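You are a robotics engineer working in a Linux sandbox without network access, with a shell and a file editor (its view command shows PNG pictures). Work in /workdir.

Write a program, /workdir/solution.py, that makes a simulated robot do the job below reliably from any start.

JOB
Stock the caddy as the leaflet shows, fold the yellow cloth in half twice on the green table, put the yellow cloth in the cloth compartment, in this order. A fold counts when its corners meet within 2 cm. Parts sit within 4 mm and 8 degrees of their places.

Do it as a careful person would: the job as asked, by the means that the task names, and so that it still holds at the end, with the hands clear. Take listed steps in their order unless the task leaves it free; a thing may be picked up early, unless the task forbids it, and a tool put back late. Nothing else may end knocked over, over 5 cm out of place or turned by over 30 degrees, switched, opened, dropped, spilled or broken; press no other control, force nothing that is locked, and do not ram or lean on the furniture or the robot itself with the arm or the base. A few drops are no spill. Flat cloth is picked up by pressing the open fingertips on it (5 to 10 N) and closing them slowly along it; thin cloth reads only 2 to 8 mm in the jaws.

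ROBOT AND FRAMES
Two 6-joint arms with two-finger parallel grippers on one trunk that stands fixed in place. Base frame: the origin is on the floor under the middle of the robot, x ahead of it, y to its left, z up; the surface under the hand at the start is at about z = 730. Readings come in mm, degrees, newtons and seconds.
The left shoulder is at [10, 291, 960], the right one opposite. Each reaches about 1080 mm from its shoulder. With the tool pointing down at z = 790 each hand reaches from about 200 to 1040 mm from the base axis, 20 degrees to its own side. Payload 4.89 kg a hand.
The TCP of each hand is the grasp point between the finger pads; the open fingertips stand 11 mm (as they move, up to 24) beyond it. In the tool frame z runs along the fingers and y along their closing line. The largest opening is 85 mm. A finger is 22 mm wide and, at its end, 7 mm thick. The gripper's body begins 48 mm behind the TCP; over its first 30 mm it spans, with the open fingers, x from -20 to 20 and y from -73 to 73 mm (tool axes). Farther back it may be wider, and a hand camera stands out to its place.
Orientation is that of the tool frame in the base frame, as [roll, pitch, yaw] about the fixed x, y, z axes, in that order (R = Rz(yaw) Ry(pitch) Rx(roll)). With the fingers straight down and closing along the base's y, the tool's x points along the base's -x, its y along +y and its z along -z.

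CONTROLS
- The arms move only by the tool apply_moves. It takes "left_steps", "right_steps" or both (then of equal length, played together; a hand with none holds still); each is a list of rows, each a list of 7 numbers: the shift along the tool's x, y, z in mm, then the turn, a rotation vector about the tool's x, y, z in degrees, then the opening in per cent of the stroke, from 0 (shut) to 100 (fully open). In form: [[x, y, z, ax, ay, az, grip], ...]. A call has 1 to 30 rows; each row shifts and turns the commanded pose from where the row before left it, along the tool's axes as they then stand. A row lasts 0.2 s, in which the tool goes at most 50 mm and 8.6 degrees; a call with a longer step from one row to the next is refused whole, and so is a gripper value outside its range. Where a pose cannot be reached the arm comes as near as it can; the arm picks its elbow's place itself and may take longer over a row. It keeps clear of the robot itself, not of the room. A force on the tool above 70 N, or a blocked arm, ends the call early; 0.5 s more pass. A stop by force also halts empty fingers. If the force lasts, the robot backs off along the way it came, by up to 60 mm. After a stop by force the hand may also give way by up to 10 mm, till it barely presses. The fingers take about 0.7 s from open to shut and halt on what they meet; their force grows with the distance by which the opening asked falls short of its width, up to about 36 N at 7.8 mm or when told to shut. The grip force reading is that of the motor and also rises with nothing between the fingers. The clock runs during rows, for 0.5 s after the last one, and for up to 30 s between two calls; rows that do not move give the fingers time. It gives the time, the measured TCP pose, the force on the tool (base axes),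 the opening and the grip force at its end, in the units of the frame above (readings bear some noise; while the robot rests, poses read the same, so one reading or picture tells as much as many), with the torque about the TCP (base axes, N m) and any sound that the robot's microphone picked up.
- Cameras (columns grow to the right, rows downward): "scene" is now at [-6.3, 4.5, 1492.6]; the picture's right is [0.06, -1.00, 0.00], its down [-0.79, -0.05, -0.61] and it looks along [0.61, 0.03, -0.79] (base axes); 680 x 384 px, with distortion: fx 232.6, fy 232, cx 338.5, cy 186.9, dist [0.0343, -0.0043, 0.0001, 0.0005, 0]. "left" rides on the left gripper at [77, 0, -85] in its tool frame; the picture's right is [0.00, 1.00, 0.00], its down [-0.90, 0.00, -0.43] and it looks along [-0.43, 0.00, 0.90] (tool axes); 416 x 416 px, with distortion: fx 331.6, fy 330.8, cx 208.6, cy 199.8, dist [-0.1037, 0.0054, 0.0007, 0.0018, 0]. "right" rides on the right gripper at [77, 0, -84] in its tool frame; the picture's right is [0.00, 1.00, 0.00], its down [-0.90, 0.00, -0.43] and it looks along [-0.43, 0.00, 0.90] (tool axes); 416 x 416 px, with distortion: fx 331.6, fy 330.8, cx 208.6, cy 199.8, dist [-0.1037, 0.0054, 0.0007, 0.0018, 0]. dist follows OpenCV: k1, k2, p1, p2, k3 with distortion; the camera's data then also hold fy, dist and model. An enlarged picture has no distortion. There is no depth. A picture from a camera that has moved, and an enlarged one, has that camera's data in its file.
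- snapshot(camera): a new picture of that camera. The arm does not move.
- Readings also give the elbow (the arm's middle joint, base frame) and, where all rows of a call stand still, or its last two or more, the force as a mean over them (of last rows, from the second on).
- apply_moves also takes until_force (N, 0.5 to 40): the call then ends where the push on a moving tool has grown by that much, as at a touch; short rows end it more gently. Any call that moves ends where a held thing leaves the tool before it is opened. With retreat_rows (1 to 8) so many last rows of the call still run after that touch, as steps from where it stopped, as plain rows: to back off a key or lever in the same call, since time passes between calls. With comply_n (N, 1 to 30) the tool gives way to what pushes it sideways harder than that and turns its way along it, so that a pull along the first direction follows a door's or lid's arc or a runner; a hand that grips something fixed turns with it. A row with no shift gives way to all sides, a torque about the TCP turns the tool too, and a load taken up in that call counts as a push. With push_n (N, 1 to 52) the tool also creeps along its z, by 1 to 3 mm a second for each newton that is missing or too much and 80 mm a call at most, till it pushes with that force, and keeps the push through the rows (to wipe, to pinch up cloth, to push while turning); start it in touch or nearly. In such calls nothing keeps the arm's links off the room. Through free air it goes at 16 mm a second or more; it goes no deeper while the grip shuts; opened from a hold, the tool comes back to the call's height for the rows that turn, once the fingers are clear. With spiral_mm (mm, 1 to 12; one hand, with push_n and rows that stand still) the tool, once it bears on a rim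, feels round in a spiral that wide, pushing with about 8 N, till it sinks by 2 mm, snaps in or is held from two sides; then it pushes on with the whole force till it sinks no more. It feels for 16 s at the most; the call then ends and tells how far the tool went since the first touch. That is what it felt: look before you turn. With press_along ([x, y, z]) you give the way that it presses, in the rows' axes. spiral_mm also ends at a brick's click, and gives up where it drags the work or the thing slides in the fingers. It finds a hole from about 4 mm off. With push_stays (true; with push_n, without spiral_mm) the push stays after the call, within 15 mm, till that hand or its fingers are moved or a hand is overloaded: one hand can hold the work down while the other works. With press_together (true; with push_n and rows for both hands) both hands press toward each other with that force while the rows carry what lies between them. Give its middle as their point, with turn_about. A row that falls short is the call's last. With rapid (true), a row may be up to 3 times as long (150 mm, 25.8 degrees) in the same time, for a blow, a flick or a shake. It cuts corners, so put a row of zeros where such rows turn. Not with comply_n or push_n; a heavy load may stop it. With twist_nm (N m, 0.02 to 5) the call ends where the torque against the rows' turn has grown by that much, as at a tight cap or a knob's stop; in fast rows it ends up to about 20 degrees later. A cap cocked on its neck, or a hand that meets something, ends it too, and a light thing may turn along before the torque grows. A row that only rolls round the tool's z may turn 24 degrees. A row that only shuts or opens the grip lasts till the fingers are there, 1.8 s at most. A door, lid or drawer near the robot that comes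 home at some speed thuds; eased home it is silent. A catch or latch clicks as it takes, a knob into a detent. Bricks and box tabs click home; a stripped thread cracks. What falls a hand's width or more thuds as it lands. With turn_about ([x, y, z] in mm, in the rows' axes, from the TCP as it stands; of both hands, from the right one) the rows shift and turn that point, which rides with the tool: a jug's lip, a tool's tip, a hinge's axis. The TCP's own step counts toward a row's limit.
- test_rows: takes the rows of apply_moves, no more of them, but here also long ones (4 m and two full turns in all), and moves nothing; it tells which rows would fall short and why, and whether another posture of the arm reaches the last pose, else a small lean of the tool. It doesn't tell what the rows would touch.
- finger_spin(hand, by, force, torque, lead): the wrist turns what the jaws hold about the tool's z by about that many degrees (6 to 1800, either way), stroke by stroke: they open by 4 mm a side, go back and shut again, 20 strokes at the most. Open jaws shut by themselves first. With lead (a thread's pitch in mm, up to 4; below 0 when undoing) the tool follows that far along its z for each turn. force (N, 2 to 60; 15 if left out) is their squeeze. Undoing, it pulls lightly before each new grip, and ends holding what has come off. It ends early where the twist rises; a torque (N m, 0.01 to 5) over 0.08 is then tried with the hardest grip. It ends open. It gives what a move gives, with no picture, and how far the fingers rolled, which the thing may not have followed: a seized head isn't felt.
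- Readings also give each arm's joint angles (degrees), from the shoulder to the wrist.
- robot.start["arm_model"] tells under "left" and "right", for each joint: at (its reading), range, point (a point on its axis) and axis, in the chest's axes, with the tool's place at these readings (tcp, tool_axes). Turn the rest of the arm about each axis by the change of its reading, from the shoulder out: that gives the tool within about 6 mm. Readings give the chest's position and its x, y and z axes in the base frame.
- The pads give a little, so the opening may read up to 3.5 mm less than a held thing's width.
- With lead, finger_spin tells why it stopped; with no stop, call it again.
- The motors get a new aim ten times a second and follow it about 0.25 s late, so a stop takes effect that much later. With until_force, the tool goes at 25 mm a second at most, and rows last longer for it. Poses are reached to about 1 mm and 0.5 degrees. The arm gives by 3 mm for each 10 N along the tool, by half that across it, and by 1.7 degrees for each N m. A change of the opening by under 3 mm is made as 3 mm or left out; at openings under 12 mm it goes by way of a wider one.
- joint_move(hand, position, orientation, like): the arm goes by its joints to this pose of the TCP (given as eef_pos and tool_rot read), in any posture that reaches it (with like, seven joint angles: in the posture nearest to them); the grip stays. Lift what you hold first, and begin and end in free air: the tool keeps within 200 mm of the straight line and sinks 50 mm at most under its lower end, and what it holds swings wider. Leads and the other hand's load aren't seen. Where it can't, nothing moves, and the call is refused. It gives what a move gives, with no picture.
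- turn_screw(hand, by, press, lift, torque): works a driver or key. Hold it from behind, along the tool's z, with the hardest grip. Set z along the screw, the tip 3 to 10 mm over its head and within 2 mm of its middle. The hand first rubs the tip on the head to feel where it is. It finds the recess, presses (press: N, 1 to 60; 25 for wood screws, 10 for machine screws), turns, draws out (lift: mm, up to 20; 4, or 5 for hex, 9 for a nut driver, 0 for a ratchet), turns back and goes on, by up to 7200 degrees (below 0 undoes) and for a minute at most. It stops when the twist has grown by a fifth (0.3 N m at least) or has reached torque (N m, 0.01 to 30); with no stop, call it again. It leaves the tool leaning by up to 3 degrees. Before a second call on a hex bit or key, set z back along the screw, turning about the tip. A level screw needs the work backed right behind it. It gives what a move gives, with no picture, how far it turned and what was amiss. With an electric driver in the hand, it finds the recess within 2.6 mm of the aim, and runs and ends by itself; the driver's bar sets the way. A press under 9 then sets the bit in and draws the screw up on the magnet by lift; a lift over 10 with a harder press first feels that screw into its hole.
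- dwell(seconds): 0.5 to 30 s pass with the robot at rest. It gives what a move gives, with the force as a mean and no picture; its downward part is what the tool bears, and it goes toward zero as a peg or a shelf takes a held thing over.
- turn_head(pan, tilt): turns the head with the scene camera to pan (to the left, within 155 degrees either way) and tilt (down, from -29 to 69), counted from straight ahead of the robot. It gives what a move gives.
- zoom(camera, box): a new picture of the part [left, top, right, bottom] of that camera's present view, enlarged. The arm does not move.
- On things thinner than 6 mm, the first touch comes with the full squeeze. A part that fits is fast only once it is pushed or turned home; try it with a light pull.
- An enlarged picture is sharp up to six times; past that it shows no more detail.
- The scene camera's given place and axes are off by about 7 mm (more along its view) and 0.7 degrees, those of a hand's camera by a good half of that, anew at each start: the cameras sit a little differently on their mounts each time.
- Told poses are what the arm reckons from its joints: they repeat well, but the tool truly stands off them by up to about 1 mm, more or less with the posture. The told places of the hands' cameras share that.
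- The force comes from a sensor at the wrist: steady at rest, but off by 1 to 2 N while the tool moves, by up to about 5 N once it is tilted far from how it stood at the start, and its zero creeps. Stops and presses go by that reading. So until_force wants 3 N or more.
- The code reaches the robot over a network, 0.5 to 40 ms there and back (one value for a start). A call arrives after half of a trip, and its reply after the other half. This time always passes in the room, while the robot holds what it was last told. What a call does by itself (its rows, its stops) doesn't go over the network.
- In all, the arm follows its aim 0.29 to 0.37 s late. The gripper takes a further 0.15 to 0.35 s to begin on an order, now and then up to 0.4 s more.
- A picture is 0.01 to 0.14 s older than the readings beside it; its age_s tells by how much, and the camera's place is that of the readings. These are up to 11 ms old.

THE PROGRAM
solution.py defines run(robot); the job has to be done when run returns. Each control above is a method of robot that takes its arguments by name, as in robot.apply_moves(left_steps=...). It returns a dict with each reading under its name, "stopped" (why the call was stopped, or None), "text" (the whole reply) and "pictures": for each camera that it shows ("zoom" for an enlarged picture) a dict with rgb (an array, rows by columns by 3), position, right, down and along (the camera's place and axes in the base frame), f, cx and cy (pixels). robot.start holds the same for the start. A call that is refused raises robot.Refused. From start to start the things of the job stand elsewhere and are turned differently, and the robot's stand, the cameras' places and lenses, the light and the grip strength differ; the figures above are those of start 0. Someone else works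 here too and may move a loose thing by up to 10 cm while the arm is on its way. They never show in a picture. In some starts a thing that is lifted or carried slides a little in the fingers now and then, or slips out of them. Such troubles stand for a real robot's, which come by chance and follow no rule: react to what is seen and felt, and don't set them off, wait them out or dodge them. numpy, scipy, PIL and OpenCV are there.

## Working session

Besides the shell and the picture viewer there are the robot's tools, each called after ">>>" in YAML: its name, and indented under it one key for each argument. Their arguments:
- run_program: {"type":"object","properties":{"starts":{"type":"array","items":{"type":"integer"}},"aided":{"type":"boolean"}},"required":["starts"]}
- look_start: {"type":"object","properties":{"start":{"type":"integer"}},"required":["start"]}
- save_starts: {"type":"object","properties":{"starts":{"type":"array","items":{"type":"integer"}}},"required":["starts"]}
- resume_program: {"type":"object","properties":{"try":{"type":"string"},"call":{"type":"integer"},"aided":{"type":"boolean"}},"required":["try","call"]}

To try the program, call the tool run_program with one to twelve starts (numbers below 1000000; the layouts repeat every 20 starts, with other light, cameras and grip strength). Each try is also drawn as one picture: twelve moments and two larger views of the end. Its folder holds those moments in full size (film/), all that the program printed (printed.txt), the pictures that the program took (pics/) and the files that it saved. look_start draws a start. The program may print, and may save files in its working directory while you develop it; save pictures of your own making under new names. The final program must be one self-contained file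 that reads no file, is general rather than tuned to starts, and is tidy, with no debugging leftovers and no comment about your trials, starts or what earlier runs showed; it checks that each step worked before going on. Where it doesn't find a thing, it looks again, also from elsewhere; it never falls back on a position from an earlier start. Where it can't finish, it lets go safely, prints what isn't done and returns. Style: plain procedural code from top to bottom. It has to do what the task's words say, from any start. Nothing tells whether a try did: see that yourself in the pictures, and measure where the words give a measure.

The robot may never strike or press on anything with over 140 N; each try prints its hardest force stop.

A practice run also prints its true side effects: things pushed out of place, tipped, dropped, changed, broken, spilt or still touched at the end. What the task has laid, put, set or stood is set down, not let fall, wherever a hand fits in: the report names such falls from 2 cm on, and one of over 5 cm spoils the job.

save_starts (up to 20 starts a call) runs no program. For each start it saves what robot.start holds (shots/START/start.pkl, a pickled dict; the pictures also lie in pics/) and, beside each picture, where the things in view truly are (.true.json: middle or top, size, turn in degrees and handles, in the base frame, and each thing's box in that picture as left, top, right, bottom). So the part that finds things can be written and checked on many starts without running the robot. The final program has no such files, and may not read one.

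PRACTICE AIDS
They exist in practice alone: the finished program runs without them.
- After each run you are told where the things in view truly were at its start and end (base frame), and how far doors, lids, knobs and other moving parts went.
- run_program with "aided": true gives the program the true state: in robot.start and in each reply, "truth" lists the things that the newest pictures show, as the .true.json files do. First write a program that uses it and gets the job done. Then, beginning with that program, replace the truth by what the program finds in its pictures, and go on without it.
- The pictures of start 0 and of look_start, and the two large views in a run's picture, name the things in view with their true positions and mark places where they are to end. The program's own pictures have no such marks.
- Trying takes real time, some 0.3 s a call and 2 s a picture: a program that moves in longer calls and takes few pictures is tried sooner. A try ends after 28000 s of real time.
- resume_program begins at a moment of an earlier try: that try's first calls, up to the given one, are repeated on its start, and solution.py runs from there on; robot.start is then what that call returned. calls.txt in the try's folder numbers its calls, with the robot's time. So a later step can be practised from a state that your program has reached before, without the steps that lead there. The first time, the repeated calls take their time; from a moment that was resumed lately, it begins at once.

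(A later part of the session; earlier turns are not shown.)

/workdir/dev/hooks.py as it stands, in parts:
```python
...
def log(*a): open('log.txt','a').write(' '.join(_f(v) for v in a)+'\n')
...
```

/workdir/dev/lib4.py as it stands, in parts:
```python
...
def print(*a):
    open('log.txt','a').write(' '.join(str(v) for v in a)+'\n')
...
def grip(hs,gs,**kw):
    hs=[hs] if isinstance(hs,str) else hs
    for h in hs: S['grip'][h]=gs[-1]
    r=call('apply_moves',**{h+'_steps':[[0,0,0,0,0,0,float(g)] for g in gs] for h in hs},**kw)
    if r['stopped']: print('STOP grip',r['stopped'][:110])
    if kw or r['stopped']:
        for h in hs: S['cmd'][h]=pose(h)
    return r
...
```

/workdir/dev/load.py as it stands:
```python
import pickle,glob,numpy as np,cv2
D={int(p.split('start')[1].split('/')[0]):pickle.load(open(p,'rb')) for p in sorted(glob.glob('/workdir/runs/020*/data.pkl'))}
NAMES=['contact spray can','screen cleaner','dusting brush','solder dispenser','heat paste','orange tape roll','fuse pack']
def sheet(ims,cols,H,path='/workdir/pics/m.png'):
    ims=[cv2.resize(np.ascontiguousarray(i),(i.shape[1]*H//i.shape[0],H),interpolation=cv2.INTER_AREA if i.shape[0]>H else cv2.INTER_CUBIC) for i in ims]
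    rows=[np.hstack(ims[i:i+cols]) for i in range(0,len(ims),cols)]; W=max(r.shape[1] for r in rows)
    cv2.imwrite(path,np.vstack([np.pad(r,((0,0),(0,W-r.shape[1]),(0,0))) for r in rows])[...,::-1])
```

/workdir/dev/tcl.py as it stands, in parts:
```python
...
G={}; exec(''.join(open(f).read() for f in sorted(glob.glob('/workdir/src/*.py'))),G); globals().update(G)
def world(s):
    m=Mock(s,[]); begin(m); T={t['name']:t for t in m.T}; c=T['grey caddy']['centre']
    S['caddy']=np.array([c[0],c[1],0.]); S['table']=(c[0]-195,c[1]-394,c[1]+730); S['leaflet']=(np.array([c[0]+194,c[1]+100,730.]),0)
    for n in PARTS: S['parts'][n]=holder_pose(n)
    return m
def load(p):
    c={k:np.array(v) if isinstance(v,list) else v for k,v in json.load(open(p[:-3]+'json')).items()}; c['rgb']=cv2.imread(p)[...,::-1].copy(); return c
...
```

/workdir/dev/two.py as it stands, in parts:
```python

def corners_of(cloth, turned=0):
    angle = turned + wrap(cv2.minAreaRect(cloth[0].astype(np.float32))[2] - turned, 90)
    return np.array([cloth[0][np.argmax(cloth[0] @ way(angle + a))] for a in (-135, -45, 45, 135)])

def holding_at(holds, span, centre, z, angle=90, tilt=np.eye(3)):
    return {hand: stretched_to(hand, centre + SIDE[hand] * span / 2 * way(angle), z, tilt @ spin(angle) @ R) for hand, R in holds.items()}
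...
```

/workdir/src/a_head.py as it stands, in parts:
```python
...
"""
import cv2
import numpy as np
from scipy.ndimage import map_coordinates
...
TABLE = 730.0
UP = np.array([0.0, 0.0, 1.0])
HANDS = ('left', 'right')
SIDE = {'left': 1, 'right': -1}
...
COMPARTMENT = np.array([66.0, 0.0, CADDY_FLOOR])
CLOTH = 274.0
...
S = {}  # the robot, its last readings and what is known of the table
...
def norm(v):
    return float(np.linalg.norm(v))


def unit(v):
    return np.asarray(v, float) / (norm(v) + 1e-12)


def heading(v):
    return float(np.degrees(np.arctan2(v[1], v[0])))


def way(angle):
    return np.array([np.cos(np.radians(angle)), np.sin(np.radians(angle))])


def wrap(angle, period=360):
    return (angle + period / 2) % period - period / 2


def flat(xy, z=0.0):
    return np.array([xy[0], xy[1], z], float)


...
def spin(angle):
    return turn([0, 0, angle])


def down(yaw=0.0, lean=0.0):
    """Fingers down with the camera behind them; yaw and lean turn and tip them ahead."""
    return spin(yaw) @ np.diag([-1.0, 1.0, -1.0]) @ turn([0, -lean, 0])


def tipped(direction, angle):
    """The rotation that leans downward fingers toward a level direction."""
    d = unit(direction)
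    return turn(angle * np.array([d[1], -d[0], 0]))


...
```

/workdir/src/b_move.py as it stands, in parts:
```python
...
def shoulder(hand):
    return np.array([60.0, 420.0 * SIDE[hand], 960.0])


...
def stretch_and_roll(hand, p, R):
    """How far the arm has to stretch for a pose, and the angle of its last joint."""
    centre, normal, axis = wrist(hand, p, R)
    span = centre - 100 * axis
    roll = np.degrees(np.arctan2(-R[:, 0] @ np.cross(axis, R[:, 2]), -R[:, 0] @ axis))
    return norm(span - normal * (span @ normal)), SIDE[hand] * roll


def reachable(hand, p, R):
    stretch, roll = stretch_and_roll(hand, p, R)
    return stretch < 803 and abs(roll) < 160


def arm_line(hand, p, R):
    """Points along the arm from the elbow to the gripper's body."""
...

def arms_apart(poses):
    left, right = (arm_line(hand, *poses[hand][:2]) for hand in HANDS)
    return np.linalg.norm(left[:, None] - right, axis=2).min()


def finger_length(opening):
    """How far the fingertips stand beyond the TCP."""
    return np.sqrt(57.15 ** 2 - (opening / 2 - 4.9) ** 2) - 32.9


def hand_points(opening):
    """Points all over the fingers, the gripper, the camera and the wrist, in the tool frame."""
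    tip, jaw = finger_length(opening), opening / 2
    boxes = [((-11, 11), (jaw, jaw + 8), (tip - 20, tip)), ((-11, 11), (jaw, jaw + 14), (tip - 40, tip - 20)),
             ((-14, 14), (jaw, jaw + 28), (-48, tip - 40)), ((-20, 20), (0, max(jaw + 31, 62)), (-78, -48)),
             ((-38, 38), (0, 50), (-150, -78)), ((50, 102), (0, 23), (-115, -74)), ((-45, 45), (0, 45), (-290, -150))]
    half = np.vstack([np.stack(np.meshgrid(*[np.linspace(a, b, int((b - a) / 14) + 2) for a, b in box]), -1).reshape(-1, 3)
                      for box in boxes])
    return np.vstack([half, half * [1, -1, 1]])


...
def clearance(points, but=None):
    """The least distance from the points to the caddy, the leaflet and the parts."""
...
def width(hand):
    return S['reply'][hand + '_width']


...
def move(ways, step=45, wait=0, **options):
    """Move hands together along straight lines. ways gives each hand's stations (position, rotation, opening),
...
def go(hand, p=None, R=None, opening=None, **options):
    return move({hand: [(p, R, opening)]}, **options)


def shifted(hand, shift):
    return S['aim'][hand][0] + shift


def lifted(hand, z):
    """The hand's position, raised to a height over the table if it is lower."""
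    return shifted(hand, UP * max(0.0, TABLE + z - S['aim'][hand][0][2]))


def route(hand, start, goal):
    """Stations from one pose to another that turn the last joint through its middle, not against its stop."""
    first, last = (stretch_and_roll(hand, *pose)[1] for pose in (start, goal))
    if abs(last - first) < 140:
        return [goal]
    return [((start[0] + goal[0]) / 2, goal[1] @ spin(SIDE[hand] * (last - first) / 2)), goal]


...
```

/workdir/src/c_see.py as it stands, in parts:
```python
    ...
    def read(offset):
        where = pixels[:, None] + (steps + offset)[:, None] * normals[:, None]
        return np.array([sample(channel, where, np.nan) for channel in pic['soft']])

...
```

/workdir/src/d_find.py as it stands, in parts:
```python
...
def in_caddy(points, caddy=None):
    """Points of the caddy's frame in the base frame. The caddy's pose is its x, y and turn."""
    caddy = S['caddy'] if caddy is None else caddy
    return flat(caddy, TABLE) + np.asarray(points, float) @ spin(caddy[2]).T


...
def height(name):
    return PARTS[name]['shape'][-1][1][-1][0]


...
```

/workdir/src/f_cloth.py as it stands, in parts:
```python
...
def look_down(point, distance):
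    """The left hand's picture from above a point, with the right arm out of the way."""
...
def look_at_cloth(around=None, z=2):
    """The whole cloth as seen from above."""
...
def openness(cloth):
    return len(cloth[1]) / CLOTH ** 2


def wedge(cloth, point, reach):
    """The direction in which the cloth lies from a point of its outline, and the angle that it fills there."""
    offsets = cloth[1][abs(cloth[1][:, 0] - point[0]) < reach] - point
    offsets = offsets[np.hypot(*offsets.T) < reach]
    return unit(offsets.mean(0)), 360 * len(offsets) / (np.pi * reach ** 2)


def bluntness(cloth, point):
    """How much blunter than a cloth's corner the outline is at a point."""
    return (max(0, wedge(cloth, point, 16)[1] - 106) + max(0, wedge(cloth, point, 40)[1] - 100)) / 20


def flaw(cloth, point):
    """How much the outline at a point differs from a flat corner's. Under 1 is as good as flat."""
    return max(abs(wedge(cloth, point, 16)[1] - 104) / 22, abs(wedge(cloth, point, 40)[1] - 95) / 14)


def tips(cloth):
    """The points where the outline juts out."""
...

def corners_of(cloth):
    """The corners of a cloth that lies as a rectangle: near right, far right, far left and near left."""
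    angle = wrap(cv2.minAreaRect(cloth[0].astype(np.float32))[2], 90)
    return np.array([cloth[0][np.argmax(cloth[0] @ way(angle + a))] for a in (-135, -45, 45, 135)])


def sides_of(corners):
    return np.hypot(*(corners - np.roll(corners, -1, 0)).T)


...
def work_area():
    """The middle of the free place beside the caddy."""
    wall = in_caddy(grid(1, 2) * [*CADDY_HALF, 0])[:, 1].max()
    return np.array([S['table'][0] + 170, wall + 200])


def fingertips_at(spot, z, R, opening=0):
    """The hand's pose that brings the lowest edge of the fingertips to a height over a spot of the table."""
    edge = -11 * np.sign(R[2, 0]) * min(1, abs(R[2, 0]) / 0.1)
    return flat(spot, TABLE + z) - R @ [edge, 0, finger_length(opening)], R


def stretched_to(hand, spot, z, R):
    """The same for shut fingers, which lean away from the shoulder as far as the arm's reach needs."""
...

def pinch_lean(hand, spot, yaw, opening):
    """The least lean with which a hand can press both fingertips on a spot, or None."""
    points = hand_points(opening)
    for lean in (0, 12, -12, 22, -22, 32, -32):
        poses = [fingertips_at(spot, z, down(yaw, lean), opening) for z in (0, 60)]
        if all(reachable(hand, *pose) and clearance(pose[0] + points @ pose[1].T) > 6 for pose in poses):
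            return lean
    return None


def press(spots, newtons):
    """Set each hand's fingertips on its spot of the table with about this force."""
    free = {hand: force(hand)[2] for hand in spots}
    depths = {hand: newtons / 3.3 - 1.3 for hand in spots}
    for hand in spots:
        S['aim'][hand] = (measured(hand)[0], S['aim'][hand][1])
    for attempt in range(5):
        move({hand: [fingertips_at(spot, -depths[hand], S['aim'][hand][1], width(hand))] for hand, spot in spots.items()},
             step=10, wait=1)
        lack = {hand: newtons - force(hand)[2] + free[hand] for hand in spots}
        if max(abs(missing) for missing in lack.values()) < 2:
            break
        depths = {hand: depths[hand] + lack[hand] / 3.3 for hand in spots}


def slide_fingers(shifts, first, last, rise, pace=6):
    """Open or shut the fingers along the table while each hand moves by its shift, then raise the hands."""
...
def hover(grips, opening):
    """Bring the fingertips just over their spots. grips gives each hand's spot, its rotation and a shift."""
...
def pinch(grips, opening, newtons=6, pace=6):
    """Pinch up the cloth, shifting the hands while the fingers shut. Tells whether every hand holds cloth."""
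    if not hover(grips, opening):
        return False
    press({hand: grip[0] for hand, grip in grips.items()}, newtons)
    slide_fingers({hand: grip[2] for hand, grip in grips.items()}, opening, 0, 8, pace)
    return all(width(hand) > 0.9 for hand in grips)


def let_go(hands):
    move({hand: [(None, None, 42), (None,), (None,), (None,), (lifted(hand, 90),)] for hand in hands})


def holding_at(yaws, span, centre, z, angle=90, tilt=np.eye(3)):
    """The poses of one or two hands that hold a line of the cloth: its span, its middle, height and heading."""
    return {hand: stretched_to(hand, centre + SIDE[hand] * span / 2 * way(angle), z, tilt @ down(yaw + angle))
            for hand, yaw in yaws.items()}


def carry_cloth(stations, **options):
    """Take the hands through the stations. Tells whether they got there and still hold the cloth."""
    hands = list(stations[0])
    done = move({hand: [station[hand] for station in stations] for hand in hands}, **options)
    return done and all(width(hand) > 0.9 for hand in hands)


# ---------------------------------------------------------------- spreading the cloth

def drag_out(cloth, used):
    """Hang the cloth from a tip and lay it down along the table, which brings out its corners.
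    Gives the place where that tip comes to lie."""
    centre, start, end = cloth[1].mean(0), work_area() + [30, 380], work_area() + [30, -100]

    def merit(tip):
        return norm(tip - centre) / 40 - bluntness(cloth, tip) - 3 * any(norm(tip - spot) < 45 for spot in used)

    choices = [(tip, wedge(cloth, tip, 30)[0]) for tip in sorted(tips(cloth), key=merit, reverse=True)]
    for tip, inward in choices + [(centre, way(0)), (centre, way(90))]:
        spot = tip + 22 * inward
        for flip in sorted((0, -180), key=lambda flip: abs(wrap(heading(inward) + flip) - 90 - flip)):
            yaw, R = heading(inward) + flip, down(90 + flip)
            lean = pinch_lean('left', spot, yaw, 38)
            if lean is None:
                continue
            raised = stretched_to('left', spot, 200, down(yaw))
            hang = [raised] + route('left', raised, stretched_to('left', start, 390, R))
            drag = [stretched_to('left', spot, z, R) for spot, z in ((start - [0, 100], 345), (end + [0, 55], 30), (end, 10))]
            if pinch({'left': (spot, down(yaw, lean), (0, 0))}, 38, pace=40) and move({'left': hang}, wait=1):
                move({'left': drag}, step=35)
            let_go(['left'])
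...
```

```bash
cd /workdir && grep -h "^PINCH.*False" runs/025_start*/log.txt | sed -E 's/PINCH stretch_edge False //; s/\.[0-9]+ ([0-9-]+)\.[0-9]+\]/ \1]/g' | paste - - - | cut -c1-200; python3 - <<'EOF'
import pickle,numpy as np,cv2,glob,re
ims=[]
for d in sorted(glob.glob('runs/025_start*')):
    L=open(d+'/log.txt').read().split('\n'); looks=[x for x in pickle.load(open(d+'/looks.pkl','rb')) if isinstance(x[0],str)]; k=0
    for l in L:
        if l.startswith('LOOK'): k=int(l.split()[1])
        if l.startswith('PINCH') and 'False' in l:
            f=glob.glob(f'{d}/top{k:02d}*')[0]; im=cv2.imread(f); o=looks[k-1][1]
            M=cv2.moments(o.astype(np.float32)); m=np.array([M['m10'],M['m01']])/M['m00']
            for h,x,y,w in re.findall(r'\((\w) \[(\S+) (\S+)\] (\S+)',l):
                if float(w)<0.9:
                    u,v=int(230-(float(y)-m[1])),int(230-(float(x)-m[0])); c=np.pad(im,((60,60),(60,60),(0,0)))[v:v+120,u:u+120].copy(); c=cv2.resize(c,(200,200)); cv2.circle(c,(100,100),3,(255,0,255),-1); cv2.putText(c,d[14:]+' '+str(k)+h,(2,12),0,.5,(255,255,255),1); ims.append(c)
ims+= [ims[0]*0]*(-len(ims)%9)
cv2.imwrite('pics/m.png',np.vstack([np.hstack(ims[i:i+9]) for i in range(0,len(ims),9)]))
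EOF
```

```text
(l [536 336] 2.3 12) (r [647 142] 0.00 28)	(l [543 326] 2.3 12) (r [648 143] 0.00 27)	(l [682 406] 0.00 28) (r [536 232] 1.9 7)
(l [716 441] 0.00 27) (r [750 200] 2.0 36)	(l [701 375] 0.00 0) (r [748 200] 2.0 36)	(l [704 434] 2.0 36) (r [709 237] 0.00 29)
(l [690 436] 2.0 36) (r [714 242] 0.00 29)	(l [682 434] 2.0 36) (r [711 251] 0.00 0)	(l [756 476] 2.5 10) (r [662 263] 0.00 24)
(l [753 476] 2.1 31) (r [662 268] 0.00 25)	(l [631 390] 2.5 7) (r [613 199] 0.00 26)	(l [608 385] 3.2 7) (r [607 206] 0.00 26)
(l [610 402] 2.1 31) (r [623 210] 0.00 25)	(l [716 300] 0.00 34) (r [758 156] 2.0 13)	(l [681 385] 1.7 42) (r [720 180] 0.00 33)
(l [658 318] 0.00 25) (r [607 96] 4.1 17)	PINCH drag_out False (l [602 350] 0.00 24)	(l [612 292] 0.00 30) (r [659 57] 2.1 41)
(l [585 238] 0.00 33) (r [660 53] 2.1 41)	(l [657 330] 0.00 33) (r [731 108] 0.00 34)	(l [543 240] 0.00 33) (r [544 34] 1.8 41)
(l [480 242] 0.00 33) (r [473 32] 1.8 41)	(l [570 227] 0.00 29) (r [561 16] 1.8 41)	(l [796 440] 1.6 28) (r [672 247] 0.00 23)
(l [665 287] 2.3 12) (r [655 85] 0.00 26)	(l [526 218] 5.3 24) (r [522 57] 0.50 34)	(l [732 242] 2.3 6) (r [743 85] 0.70 34)
(l [709 247] 9.7 33) (r [700 87] 0.00 27)	(l [700 243] 3.2 6) (r [691 86] 0.00 25)	(l [698 236] 3.9 7) (r [677 84] 0.00 27)
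(l [685 256] 3.9 12) (r [699 91] 0.00 26)	(l [673 258] 2.8 7) (r [657 50] 0.00 20)	
```

View /workdir/pics/m.png

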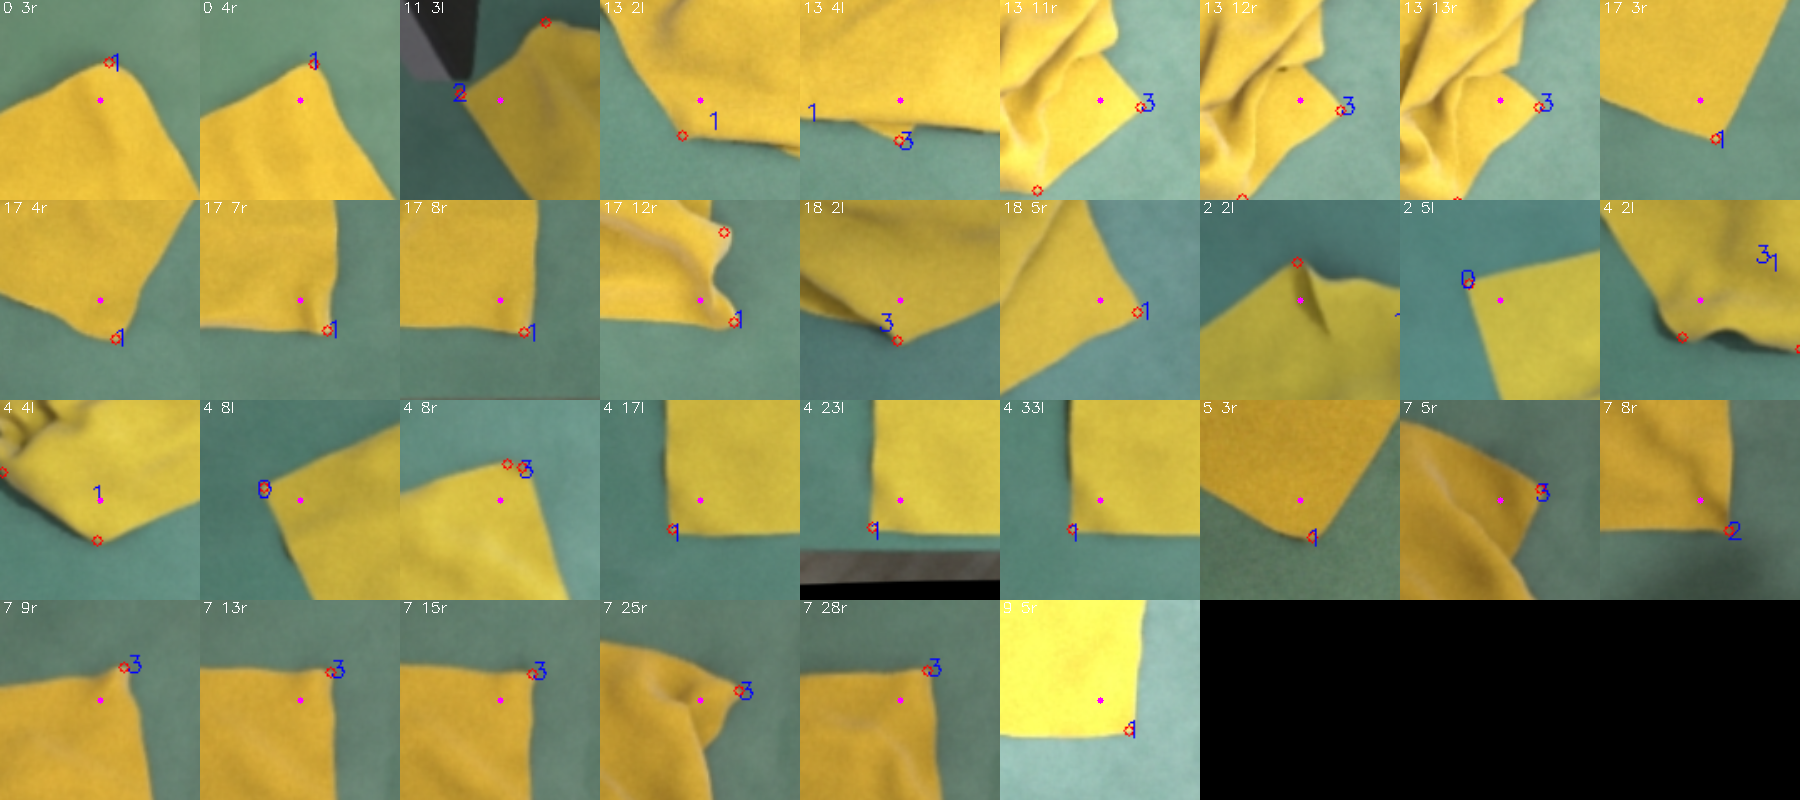

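```bash
cd /workdir && cat > dev/t9.py <<'EOF'
from tcl import *
import pickle,re,collections
def from_outline(o):
    lo=o.min(0)-5; m=np.zeros((700,700),np.uint8); cv2.fillPoly(m,[(o-lo).round().astype(np.int32)[:,::-1]],1)
    return o.astype(float),np.argwhere(m)+lo
if __name__=='__main__':
  C=collections.defaultdict(list)
  for d in sorted(glob.glob(f'/workdir/runs/{sys.argv[1]}_start*')):
    looks=[x for x in pickle.load(open(d+'/looks.pkl','rb')) if isinstance(x[0],str)]; k=0
    for l in open(d+'/log.txt'):
        if l.startswith('LOOK'): k=int(l.split()[1])
        if l.startswith('PINCH stretch'):
            c=from_outline(looks[k-1][1]); O=looks[k-1][2]; T=tips(c)
            for h,x,y,w in re.findall(r'\((\w) \[(\S+) (\S+)\] (\S+)',l):
                q=np.array([float(x),float(y)]); t=min(T,key=lambda t:norm(t-q)); i=np.argmin(np.hypot(*(O[:,:2]-t).T))
                true=norm(O[i,:2]-t)<10
                C[('corner%d'%(i%2) if true else 'fold', 'flat' if flaw(c,t)<1.2 else 'other')].append(float(w)>0.9)
  for k,v in sorted(C.items()): print(k,sum(v),len(v))
EOF
cd dev; python3 t9.py 025; python3 t9.py 024
```

```text
('corner0', 'flat') 22 25
('corner0', 'other') 54 54
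('corner1', 'flat') 28 47
('corner1', 'other') 33 37
('fold', 'flat') 53 53
('fold', 'other') 128 134
('corner0', 'flat') 12 12
('corner0', 'other') 5 5
('corner1', 'flat') 11 11
('corner1', 'other') 1 1
('fold', 'flat') 5 5
('fold', 'other') 24 24
```

```bash
cd /workdir && cp src/f_cloth.py dev/f_cloth_025.py && python3 - <<'EOF'
p='/workdir/src/f_cloth.py'; s=open(p).read()
s=s.replace('''def corners_of(cloth):
    """The corners of a cloth that lies as a rectangle: near right, far right, far left and near left."""
    angle = wrap(cv2.minAreaRect(cloth[0].astype(np.float32))[2], 90)
''','''def corners_of(cloth, turned=0):
    """The corners of a cloth that lies as a rectangle, turned by about this much: near right, far right, far left
    and near left."""
    angle = turned + wrap(cv2.minAreaRect(cloth[0].astype(np.float32))[2] - turned, 90)
''')
s=s[:s.index('def pinch_lean')]+'''def fingertips(hand):
    p, R = S['aim'][hand]
    return p + R[:, 2] * finger_length(0)


def leans_for(hand, spot, yaw, opening):
    """The leans with which a hand can press both fingertips on a spot, the least first."""
    points, leans = hand_points(opening), []
    for lean in (0, 12, -12, 22, -22, 32, -32):
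        poses = [fingertips_at(spot, z, down(yaw, lean), opening) for z in (0, 60)]
        if all(reachable(hand, *pose) for pose in poses) and clearance(poses[0][0] + points @ poses[0][1].T) > 6:
            leans.append(lean)
    return leans


'''+s[s.index('def press('):s.index('def let_go')]+'''def let_go(hands):
    """Open the hands and raise them. If they are in the air, they first lower the cloth onto the free table."""
    held = np.mean([fingertips(hand) for hand in hands], 0)
    if held[2] > TABLE + 40:
        shift = flat(work_area()) - flat(held)
        move({hand: [(lifted(hand, 190),), (lifted(hand, 190) + shift,),
                     (shifted(hand, shift + UP * (TABLE + 25 - fingertips(hand)[2])),)] for hand in hands})
    move({hand: [(None, None, 42), (None,), (None,), (None,), (lifted(hand, 90),)] for hand in hands})


def line_held():
    """The line between both hands' fingertips: each hand's rotation against it, its span, middle and heading."""
    left, right = (fingertips(hand)[:2] for hand in HANDS)
    angle = 90 + wrap(heading(left - right) - 90)
    return {hand: spin(-angle) @ S['aim'][hand][1] for hand in HANDS}, norm(left - right), (left + right) / 2, angle


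def holding_at(holds, span, centre, z, angle=90, tilt=np.eye(3)):
    """The poses of both hands that bring the held line's middle to a place and height, at this heading."""
    return {hand: stretched_to(hand, centre + SIDE[hand] * span / 2 * way(angle), z, tilt @ spin(angle) @ R)
            for hand, R in holds.items()}


def carry_cloth(stations, **options):
    """Take both hands through the stations. Tells whether they got there and still hold the cloth."""
    done = move({hand: [station[hand] for station in stations] for hand in HANDS}, **options)
    return done and all(width(hand) > 0.9 for hand in HANDS)


# ---------------------------------------------------------------- spreading the cloth

def drag_out(cloth, used):
    """Hang the cloth from a tip and lay it down along the table, which brings out its corners.
    Gives the place where that tip comes to lie."""
    centre, start, end = cloth[1].mean(0), work_area() + [30, 380], work_area() + [30, -100]

    def merit(tip):
        return norm(tip - centre) / 40 - bluntness(cloth, tip) - 3 * any(norm(tip - spot) < 60 for spot in used)

    choices = [(tip, wedge(cloth, tip, 30)[0]) for tip in sorted(tips(cloth), key=merit, reverse=True)]
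    for tip, inward in choices + [(centre, way(0)), (centre, way(90))]:
        spot = tip + 22 * inward
        for twist in (0, 45):
            flips = sorted((0, -180), key=lambda flip: abs(wrap(heading(inward) + twist + flip) - 90 - twist - flip))
            options = [(flip, lean) for flip in flips for lean in leans_for('left', spot, heading(inward) + twist + flip, 38)]
            if not options:
                continue
            flip, lean = options[0]
            yaw, R = heading(inward) + twist + flip, down(90 + twist + flip)
            if pinch({'left': (spot, down(yaw, lean), (0, 0))}, 38, pace=40):
                raised = stretched_to('left', spot, 200, down(yaw))
                drag = ((start - [0, 100], 345), (end + [0, 55], 30), (end, 10))
                if move({'left': [raised] + route('left', raised, stretched_to('left', start, 390, R))}, wait=1):
                    move({'left': [stretched_to('left', place, z, R) for place, z in drag]}, step=35)
                let_go(['left'])
                return [end - [0, 20]]
            let_go(['left'])
    raise RuntimeError("the yellow cloth couldn't be picked up")


def lay_ends(direction):
    """Where the held edge begins and ends its way, toward the far side (1) or toward the robot (-1)."""
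    near, y = S['table'][0], work_area()[1]
    far = min(near + 350, shoulder('right')[0] + np.sqrt(990 ** 2 - (y - 120 - shoulder('right')[1]) ** 2))
    return [np.array([x, y]) for x in ((near + 15, far - 10) if direction > 0 else (far + 20, near + 70))]


def tip_grips(hand, spot, yaws, angle, direction):
    """The ways in which a hand can pinch a spot at about these yaws and follow the held line from its heading
    to the end of its way: the effort, the rotation and the arm's line, the easiest first."""
    goal, grips = lay_ends(direction)[1] + [0, SIDE[hand] * 120], []
    for yaw in (facing + flip for facing in yaws for flip in (0, 180)):
        final = yaw + 90 - angle
        rolls = [stretch_and_roll(hand, *stretched_to(hand, place, 100, down(a)))[1] for place, a in ((spot, yaw), (goal, final))]
        if max(map(abs, rolls)) < 150 and np.ptp(rolls) < 150:
            for lean in leans_for(hand, spot, yaw, 38):
                effort = abs(lean) / 40 + abs(wrap(yaw - yaws[0], 180)) / 40 + 0.2 * (way(final)[1] > 0)
                grips.append((effort, down(yaw, lean), arm_line(hand, *fingertips_at(spot, 0, down(yaw, lean)))))
    return sorted(grips, key=lambda grip: grip[0])


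def plan_edge(cloth, ends):
    """How both hands can pinch two tips, the left one first: the effort, the grips and the direction of laying."""
    along = unit(ends[0] - ends[1])
    angle = 90 + wrap(heading(along) - 90)
    if abs(angle - 90) > 110:
        return None
    direction = -1 if (cloth[1].mean(0) - ends[0]) @ way(angle - 90) > 0 else 1
    spots, options = [], []
    for hand, end in zip(HANDS, ends):
        inward = wedge(cloth, end, 45)[0]
        spots.append(end + 24 * inward)
        options.append(tip_grips(hand, spots[-1], heading(inward) + np.array([0, 25, -25]), angle, direction))
    for pair in sorted(((a, b) for a in options[0] for b in options[1]), key=lambda pair: pair[0][0] + pair[1][0]):
        if lines_apart(pair[0][2], pair[1][2]):
            grips = {hand: (spot, grip[1], -10 * SIDE[hand] * along) for hand, spot, grip in zip(HANDS, spots, pair)}
            return pair[0][0] + pair[1][0] + abs(angle - 90) / 200, grips, direction
    return None


def best_edge(cloth, used):
    """The plan for the two tips that are most likely neighbouring corners of the cloth, or None. They are never
    the same two that were held last."""
    points = tips(cloth)
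    blunt = [bluntness(cloth, point) for point in points]
    held = [int(np.argmin([norm(point - spot) for point in points])) for spot in used]
    costs = []
    for i, j in ((i, j) for i, a in enumerate(points) for j, b in enumerate(points) if 180 < norm(a - b) < 335):
        length = norm(points[i] - points[j])
        across = (cloth[0] - points[i]) @ way(heading(points[j] - points[i]) + 90)
        overhang = -(across * np.sign(across.mean())).min()
        cost = blunt[i] + blunt[j] + max(0, 266 - length) / 20 + max(0, length - 280) / 25 + max(0, overhang - 10) / 12
        if len(held) != 1:
            cost += (0, 0.6, np.inf)[sum(any(norm(points[k] - spot) < 70 for spot in used) for k in (i, j))]
        elif held[0] in (i, j):
            cost += 2 * (length > max(290, np.hypot(*(cloth[0] - points[held[0]]).T).max() - 10)) - blunt[held[0]]
        else:
            cost += 3
        costs.append((cost, i, j))
    best = (8 if len(used) == 1 or openness(cloth) > 0.48 else 3, None)
    for cost, i, j in sorted(costs):
        plan = cost < best[0] and plan_edge(cloth, (points[i], points[j]))
        if plan and cost + plan[0] < best[0]:
            best = (cost + plan[0], plan[1:])
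    return best[1]


def pinch_tips(grips, direction):
    """Pinch up two tips. A hand that slides off a stiff corner tries again across the edge between them."""
    if not hover(grips, 38):
        return False
    pinch(grips, 38, pace=40)
    angle = line_held()[3]
    for hand, other in (HANDS, HANDS[::-1]):
        spot, arm = grips[hand][0], arm_line(other, *S['aim'][other])
        options = tip_grips(hand, spot, [angle], angle, direction) if width(hand) <= 0.9 else []
        options = [R for _, R, line in options if lines_apart(line, arm) and R[:, 1] @ grips[hand][1][:, 1] > -0.1]
        if options:
            go(hand, lifted(hand, 50), opening=40)
            pinch({hand: (spot + 3 * direction * way(angle + 90), options[0], (0, 0))}, 40, 7, 10)
    return all(width(hand) > 0.9 for hand in HANDS)


def stretch_edge(grips, direction):
    """Hang the cloth from an edge, draw that taut and lay the cloth down. Gives the places where it was held."""
    start, end = lay_ends(direction)
    ahead, places = np.array([direction, 0.0]), [grips[hand][0] for hand in HANDS]
    if pinch_tips(grips, direction):
        holds, span, centre, angle = line_held()
        upright = {hand: down(heading(R[:, 1]) - 90) for hand, R in holds.items()}
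        lift = [holding_at(A, span - 3, centre + share * (start - centre), z, angle + share * (90 - angle))
                for share, z, A in ((0, 110, holds), (0.5, 230, holds), (1, 275, upright))]
        if carry_cloth(lift, wait=1):
            move({hand: [(shifted(hand, [0, SIDE[hand] * max(8, 160 - span / 2), 0]),)] for hand in HANDS}, step=4, until_force=3)
            span = line_held()[1] - 4
            path = [(start + 28 * ahead, 242), (start + 85 * ahead, 205), (end - 30 * ahead, 22), (end, 8)]
            carry_cloth([holding_at(upright, span, place, z) for place, z in path], step=30)
        places = [fingertips(hand)[:2] for hand in HANDS]
    let_go(HANDS)
    return places


def iron(cloth, corner):
    """Wipe a corner flat: one finger stays on the cloth while the other slides out over the corner."""
    inward = unit(cloth[1].mean(0) - corner)
    depth = np.clip(240 - norm(cloth[1].mean(0) - corner), 45, 60)
    spot, options = corner + depth * inward, []
    for hand in HANDS:
        for yaw in heading(inward) + np.array([90, -90]):
            ending = leans_for(hand, spot - 36 * inward, yaw, 72)
            options += [(abs(lean) + 15 * (hand == 'right'), hand, yaw, lean)
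                        for lean in leans_for(hand, spot, yaw, 0) if lean in ending]
    if options:
        _, hand, yaw, lean = min(options)
        if hand == 'right':
            go('left', shifted('left', [-60, 200, 0]))
        if hover({hand: (spot, down(yaw, lean), None)}, 0):
            press({hand: spot}, 6)
            slide_fingers({hand: -36 * inward}, 0, 72, 70, 8)


def flaws(cloth):
    """For each corner of a cloth that lies nearly flat: how far it is from lying right. Under 1 is flat."""
    corners = corners_of(cloth)
    short = np.maximum(0, CLOTH - 4 - sides_of(corners))
    return np.array([flaw(cloth, corner) for corner in corners]) + (short + np.roll(short, 1)) / 30


def smooth(cloth):
    """Wipe the corners of a nearly open cloth for as long as that helps. Gives the cloth and whether it lies flat."""
    strokes, history = np.zeros(4), []
    while openness(cloth) > 0.8 and sides_of(corners_of(cloth)).min() > 205:
        faults = flaws(cloth)
        if openness(cloth) > 0.93 and faults.max() < max(1, 0.6 + 0.11 * len(history)):
            return cloth, True
        history.append(openness(cloth))
        if len(history) > 9 or (len(history) > 3 and history[-1] < min(0.94, history[-4] + 0.03)):
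            break
        worst = np.argmax(faults * 0.6 ** strokes)
        strokes[worst] += 1
        iron(cloth, corners_of(cloth)[worst])
        cloth = look_at_cloth(work_area())
    return cloth, False


def spread(cloth):
    """Work the cloth until it lies flat, and give it as it then lies."""
    used, best, idle = [], 0, 0
    for attempt in range(30):
        cloth, done = smooth(cloth)
        if done:
            return cloth
        best, idle = max(best, openness(cloth)), 0 if openness(cloth) > best + 0.04 else idle + 1
        plan = idle < 3 + 2 * (best > 0.75) and best_edge(cloth, used)
        if plan:
            used = stretch_edge(*plan)
        else:
            used, best = drag_out(cloth, used), 0
        cloth = look_at_cloth(work_area())
    raise RuntimeError("the yellow cloth didn't come to lie flat")


# ---------------------------------------------------------------- folding the cloth and putting it away

def extent(cloth, point, direction):
    """How far the cloth reaches from a point against a direction and along it."""
    offsets = cloth[1] - point
    line = offsets[abs(offsets @ [-direction[1], direction[0]]) < 6] @ direction
    return line.min(), line.max()


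def facing(hand, spot, angle, close):
    """The rotation with which a hand pinches a ridge of this heading at its own end of it. Hands that are close
    together lean apart, with their cameras outward."""
    for lean in range(10 if close else 0, 35, 6):
        R = down(angle, lean) if close and hand == 'right' else down(angle - 180, lean * (1 if hand == 'left' else -1))
        if reachable(hand, *fingertips_at(spot, 0, R)):
            break
    return R


def fold(cloth, turned, opening, end, final):
    """Lift the cloth by its middle line and lay it down doubled, with the crease toward the robot. The cloth lies
    turned by about this much; end and final are where the crease is to lie and its heading."""
    corners = corners_of(cloth, turned)
    centre, along = corners.mean(0), unit(corners[2] + corners[3] - corners[0] - corners[1])
    right, left = extent(cloth, centre, along)
    close = left - right < 200
    inset = 8 if close else 16
    spots = {'left': centre + (left - inset) * along, 'right': centre + (right + inset) * along}
    if not pinch({hand: (spot, facing(hand, spot, heading(along), close), (0, 0)) for hand, spot in spots.items()}, opening, 7):
        return let_go(HANDS)
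    holds, span, centre, angle = line_held()
    length, ahead = CLOTH / 2 - opening / 2 - 1, way(final + 90)
    path = [(1, length + 26, 0), (1, length - 3, 0), (0.72, length - 22, 0), (0.22, 38, 21), (0, 12, 35)]
    stations = [holding_at(holds, span, end - share * (length + 45) * ahead, z, final, tipped(-ahead, lean))
                for share, z, lean in path]
    if not (carry_cloth([holding_at(holds, span, centre, 150, angle), stations[0]], step=30, wait=2) and
            carry_cloth(stations[1:], step=18, wait=1)):
        return let_go(HANDS)
    off = flat(ahead) * 36
    move({hand: [(shifted(hand, UP * 4), None, 14), (None,), (None,), (shifted(hand, off + UP * 24),),
                 (shifted(hand, off + UP * 120),)] for hand in HANDS}, step=20)


def shift_folded(quarter, end, final, floor, plow=True):
    """Take the folded cloth by the ends of its far edge, where its corners lie, and lay it down with that edge
    at a place and heading, on a floor of this height."""
    corners = corners_of(quarter)
    along = unit(corners[2] - corners[1])
    outward, grips = way(heading(along) - 90), {}
    for hand, corner in zip(HANDS, corners[[2, 1]]):
        inner = corner - 33 * outward
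        spot = inner + along * (extent(quarter, inner, along)[hand == 'left'] - 8 * SIDE[hand])
        spot = spot + outward * (extent(quarter, spot - 5 * SIDE[hand] * along, outward)[1] - (10 if plow else 24))
        grips[hand] = (spot, tipped(-outward, 5 if plow else 0) @ facing(hand, spot, heading(along), True), -outward * (23 if plow else 18))
    if not pinch(grips, 46 if plow else 36, 9, 5):
        return let_go(HANDS)
    holds, span, centre, angle = line_held()
    ahead = way(final - 90)
    lift = [holding_at(holds, span, centre - back * outward, z, angle) for back, z in ((30, 60), (70, 150))]
    stations = [holding_at(holds, span, end - back * ahead, floor + z, final)
                for back, z in ((150, 145), (145, 95), (115, 77), (62, 34), (38, 8))]
    if not (carry_cloth(lift + stations[:1], step=25, wait=2) and carry_cloth(stations[1:], step=18, wait=1)):
        return let_go(HANDS)
    if not plow:
        move({hand: [(shifted(hand, -UP * 6),)] for hand in HANDS})
    slide_fingers({hand: 20 * ahead for hand in HANDS}, 6, 46, 14, 8)
    move({hand: [(shifted(hand, flat(22 * ahead, 3)),), (shifted(hand, flat(22 * ahead, 110)),)] for hand in HANDS}, step=20)
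'''
s=s.replace('''    if not hover(grips, opening):
        return False
    press({hand: grip[0]''','''    if not hover(grips, opening):
        return False
    press({hand: grip[0]''')
s=s.replace('''    if not hover(grips, 38):
        return False
    pinch(grips, 38, pace=40)
    angle = line_held()[3]
''','''    if not pinch(grips, 38, pace=40) and max(map(width, HANDS)) > 20:
        return False
    angle = line_held()[3]
''')
s=s.replace("return all(width(hand) > 0.9 for hand in HANDS)\n\n\ndef stretch_edge","return all(0.9 < width(hand) < 20 for hand in HANDS)\n\n\ndef stretch_edge")
open(p,'w').write(s)
p='/workdir/src/b_move.py'; s=open(p).read()
s=s.replace('''def arms_apart(poses):
    left, right = (arm_line(hand, *poses[hand][:2]) for hand in HANDS)
    return np.linalg.norm(left[:, None] - right, axis=2).min()
''','''def lines_apart(one, other):
    """Whether the two arms, given by their lines, have room beside each other."""
    return np.linalg.norm(one[:, None] - other, axis=2).min() > 135
''')
s=s.replace('''def hand_points(opening):''','''@cache
def hand_points(opening):''')
open(p,'w').write(s)
p='/workdir/src/a_head.py'; s=open(p).read()
s=s.replace('import cv2\n','from functools import cache\n\nimport cv2\n',1)
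open(p,'w').write(s)
EOF
cat > dev/t8.py <<'EOF'
from tcl import *
from t9 import from_outline
import pickle
def apart(P): a,b=(arm_line(h,*P[h]) for h in HANDS); return np.linalg.norm(a[:,None]-b,axis=2).min()
def rect(c,a,w,h):
    u=np.stack(np.meshgrid(np.arange(-w/2,w/2),np.arange(-h/2,h/2)),-1).reshape(-1,2); R=spin(a)[:2,:2]
    b=u[(abs(u[:,0])>w/2-1.5)|(abs(u[:,1])>h/2-1.5)]; return b@R.T+c,u@R.T+c
def watch(s):
    m=world(s); am=m.apply_moves; rec=[]
    def f(**kw):
        n=max(len(v) for k,v in kw.items() if 'steps' in k); worst=[999,0,0,999]
        for i in range(n):
            r=am(**{k:v[i:i+1] for k,v in kw.items() if 'steps' in k})
            sr=[stretch_and_roll(h,*m.P[h]) for h in HANDS]
            worst=[min(worst[0],apart(m.P)),max(worst[1],max(a for a,b in sr)),max(worst[2],max(abs(b) for a,b in sr)),min(worst[3],min(clearance(m.P[h][0]+hand_points(int(r[h+'_width']))@m.P[h][1].T) for h in HANDS))]
        rec.append(tuple(int(x) for x in worst)); return r
    G['snapshot']=lambda h:None
    def do(fn,*a):
        m.apply_moves=am; look_down(work_area(),490); m.apply_moves=f; rec.clear(); G[fn](*a); return list(rec)
    return do
if __name__=='__main__':
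  for s in (11,0,13,9,5,18):
    do=watch(s); W=work_area(); print(s,S['caddy']); E1=W+[-45,10]; E2=W+[-125,-50]
    for fn,a in (('fold',(rect(W,0,274,274),0,44,E1,132)),('fold',(rect(E1+50*way(42),42,134,274),-48,38,E2,90)),('shift_folded',(rect(E2+[50,0],0,132,134),in_caddy(COMPARTMENT+[66,0,0])[:2],90,6))):
        r=do(fn,*a); print('  ',fn,*[r[0]]+r[-5:])
EOF
cd dev && python3 t8.py
```

```text
11 [553. -40.   0.]
   fold (236, 635, 129, 59) (236, 611, 129, 56) (236, 612, 129, 56) (229, 787, 129, 68) (240, 796, 88, 23) (240, 533, 87, 16)
   fold (119, 658, 146, 96) (119, 651, 146, 127) (119, 650, 146, 127) (120, 670, 146, 124) (138, 637, 92, 41) (138, 462, 93, 69)
   shift_folded (137, 610, 92, 0) (137, 594, 91, -2) (138, 575, 91, 1) (138, 600, 76, -11) (137, 618, 76, -11) (137, 657, 76, 1)
0 [ 603. -140.    0.]
   fold (240, 663, 119, 59) (240, 574, 119, 56) (240, 575, 119, 56) (225, 795, 119, 68) (236, 792, 81, 23) (235, 493, 78, 16)
   fold (136, 669, 136, 95) (136, 596, 135, 127) (136, 596, 135, 127) (129, 617, 135, 124) (138, 608, 80, 41) (138, 394, 74, 69)
   shift_folded (137, 663, 81, 0) (137, 560, 80, -2) (138, 633, 84, 1) (138, 698, 85, -11) (137, 715, 85, -11) (137, 750, 85, 1)
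13 [753.  10.   0.]
   fold (235, 794, 123, 59) (235, 789, 123, 56) (235, 790, 123, 56) (237, 843, 123, 67) (238, 843, 84, 23) (238, 709, 82, 16)
   fold (141, 787, 148, 101) (141, 785, 148, 117) (141, 784, 148, 117) (144, 787, 148, 104) (151, 796, 97, 27) (151, 589, 98, 56)
   shift_folded (137, 787, 96, 0) (137, 775, 95, -2) (138, 752, 96, 1) (138, 768, 77, -11) (137, 787, 77, -11) (137, 823, 77, 1)
9 [ 753. -140.    0.]
   fold (240, 782, 114, 59) (240, 695, 114, 56) (240, 696, 114, 56) (231, 792, 114, 68) (231, 791, 76, 23) (230, 614, 73, 16)
   fold (135, 787, 136, 101) (135, 700, 136, 127) (135, 699, 136, 127) (129, 734, 136, 124) (138, 731, 82, 41) (138, 487, 79, 69)
   shift_folded (137, 781, 83, 0) (137, 683, 82, -2) (138, 751, 85, 1) (138, 792, 86, -11) (148, 803, 86, -11) (148, 835, 86, 1)
5 [703. -40.   0.]
   fold (238, 738, 122, 59) (238, 718, 122, 56) (238, 718, 122, 56) (235, 796, 122, 68) (238, 795, 83, 23) (238, 637, 81, 16)
   fold (122, 743, 145, 97) (122, 739, 144, 127) (122, 738, 144, 127) (122, 756, 144, 124) (138, 747, 91, 41) (138, 534, 91, 69)
   shift_folded (137, 717, 91, 0) (137, 703, 90, -2) (138, 681, 91, 1) (138, 734, 78, -11) (137, 753, 78, -11) (137, 789, 79, 1)
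18 [753. -40.   0.]
   fold (238, 775, 120, 59) (238, 756, 120, 56) (238, 757, 120, 56) (237, 810, 120, 68) (237, 810, 82, 23) (236, 675, 79, 16)
   fold (123, 776, 144, 101) (123, 772, 144, 127) (123, 771, 144, 127) (123, 789, 144, 124) (138, 786, 91, 41) (138, 564, 91, 69)
   shift_folded (137, 757, 91, 0) (137, 742, 90, -2) (138, 719, 91, 1) (138, 780, 79, -11) (137, 799, 79, -11) (137, 835, 79, 1)
```

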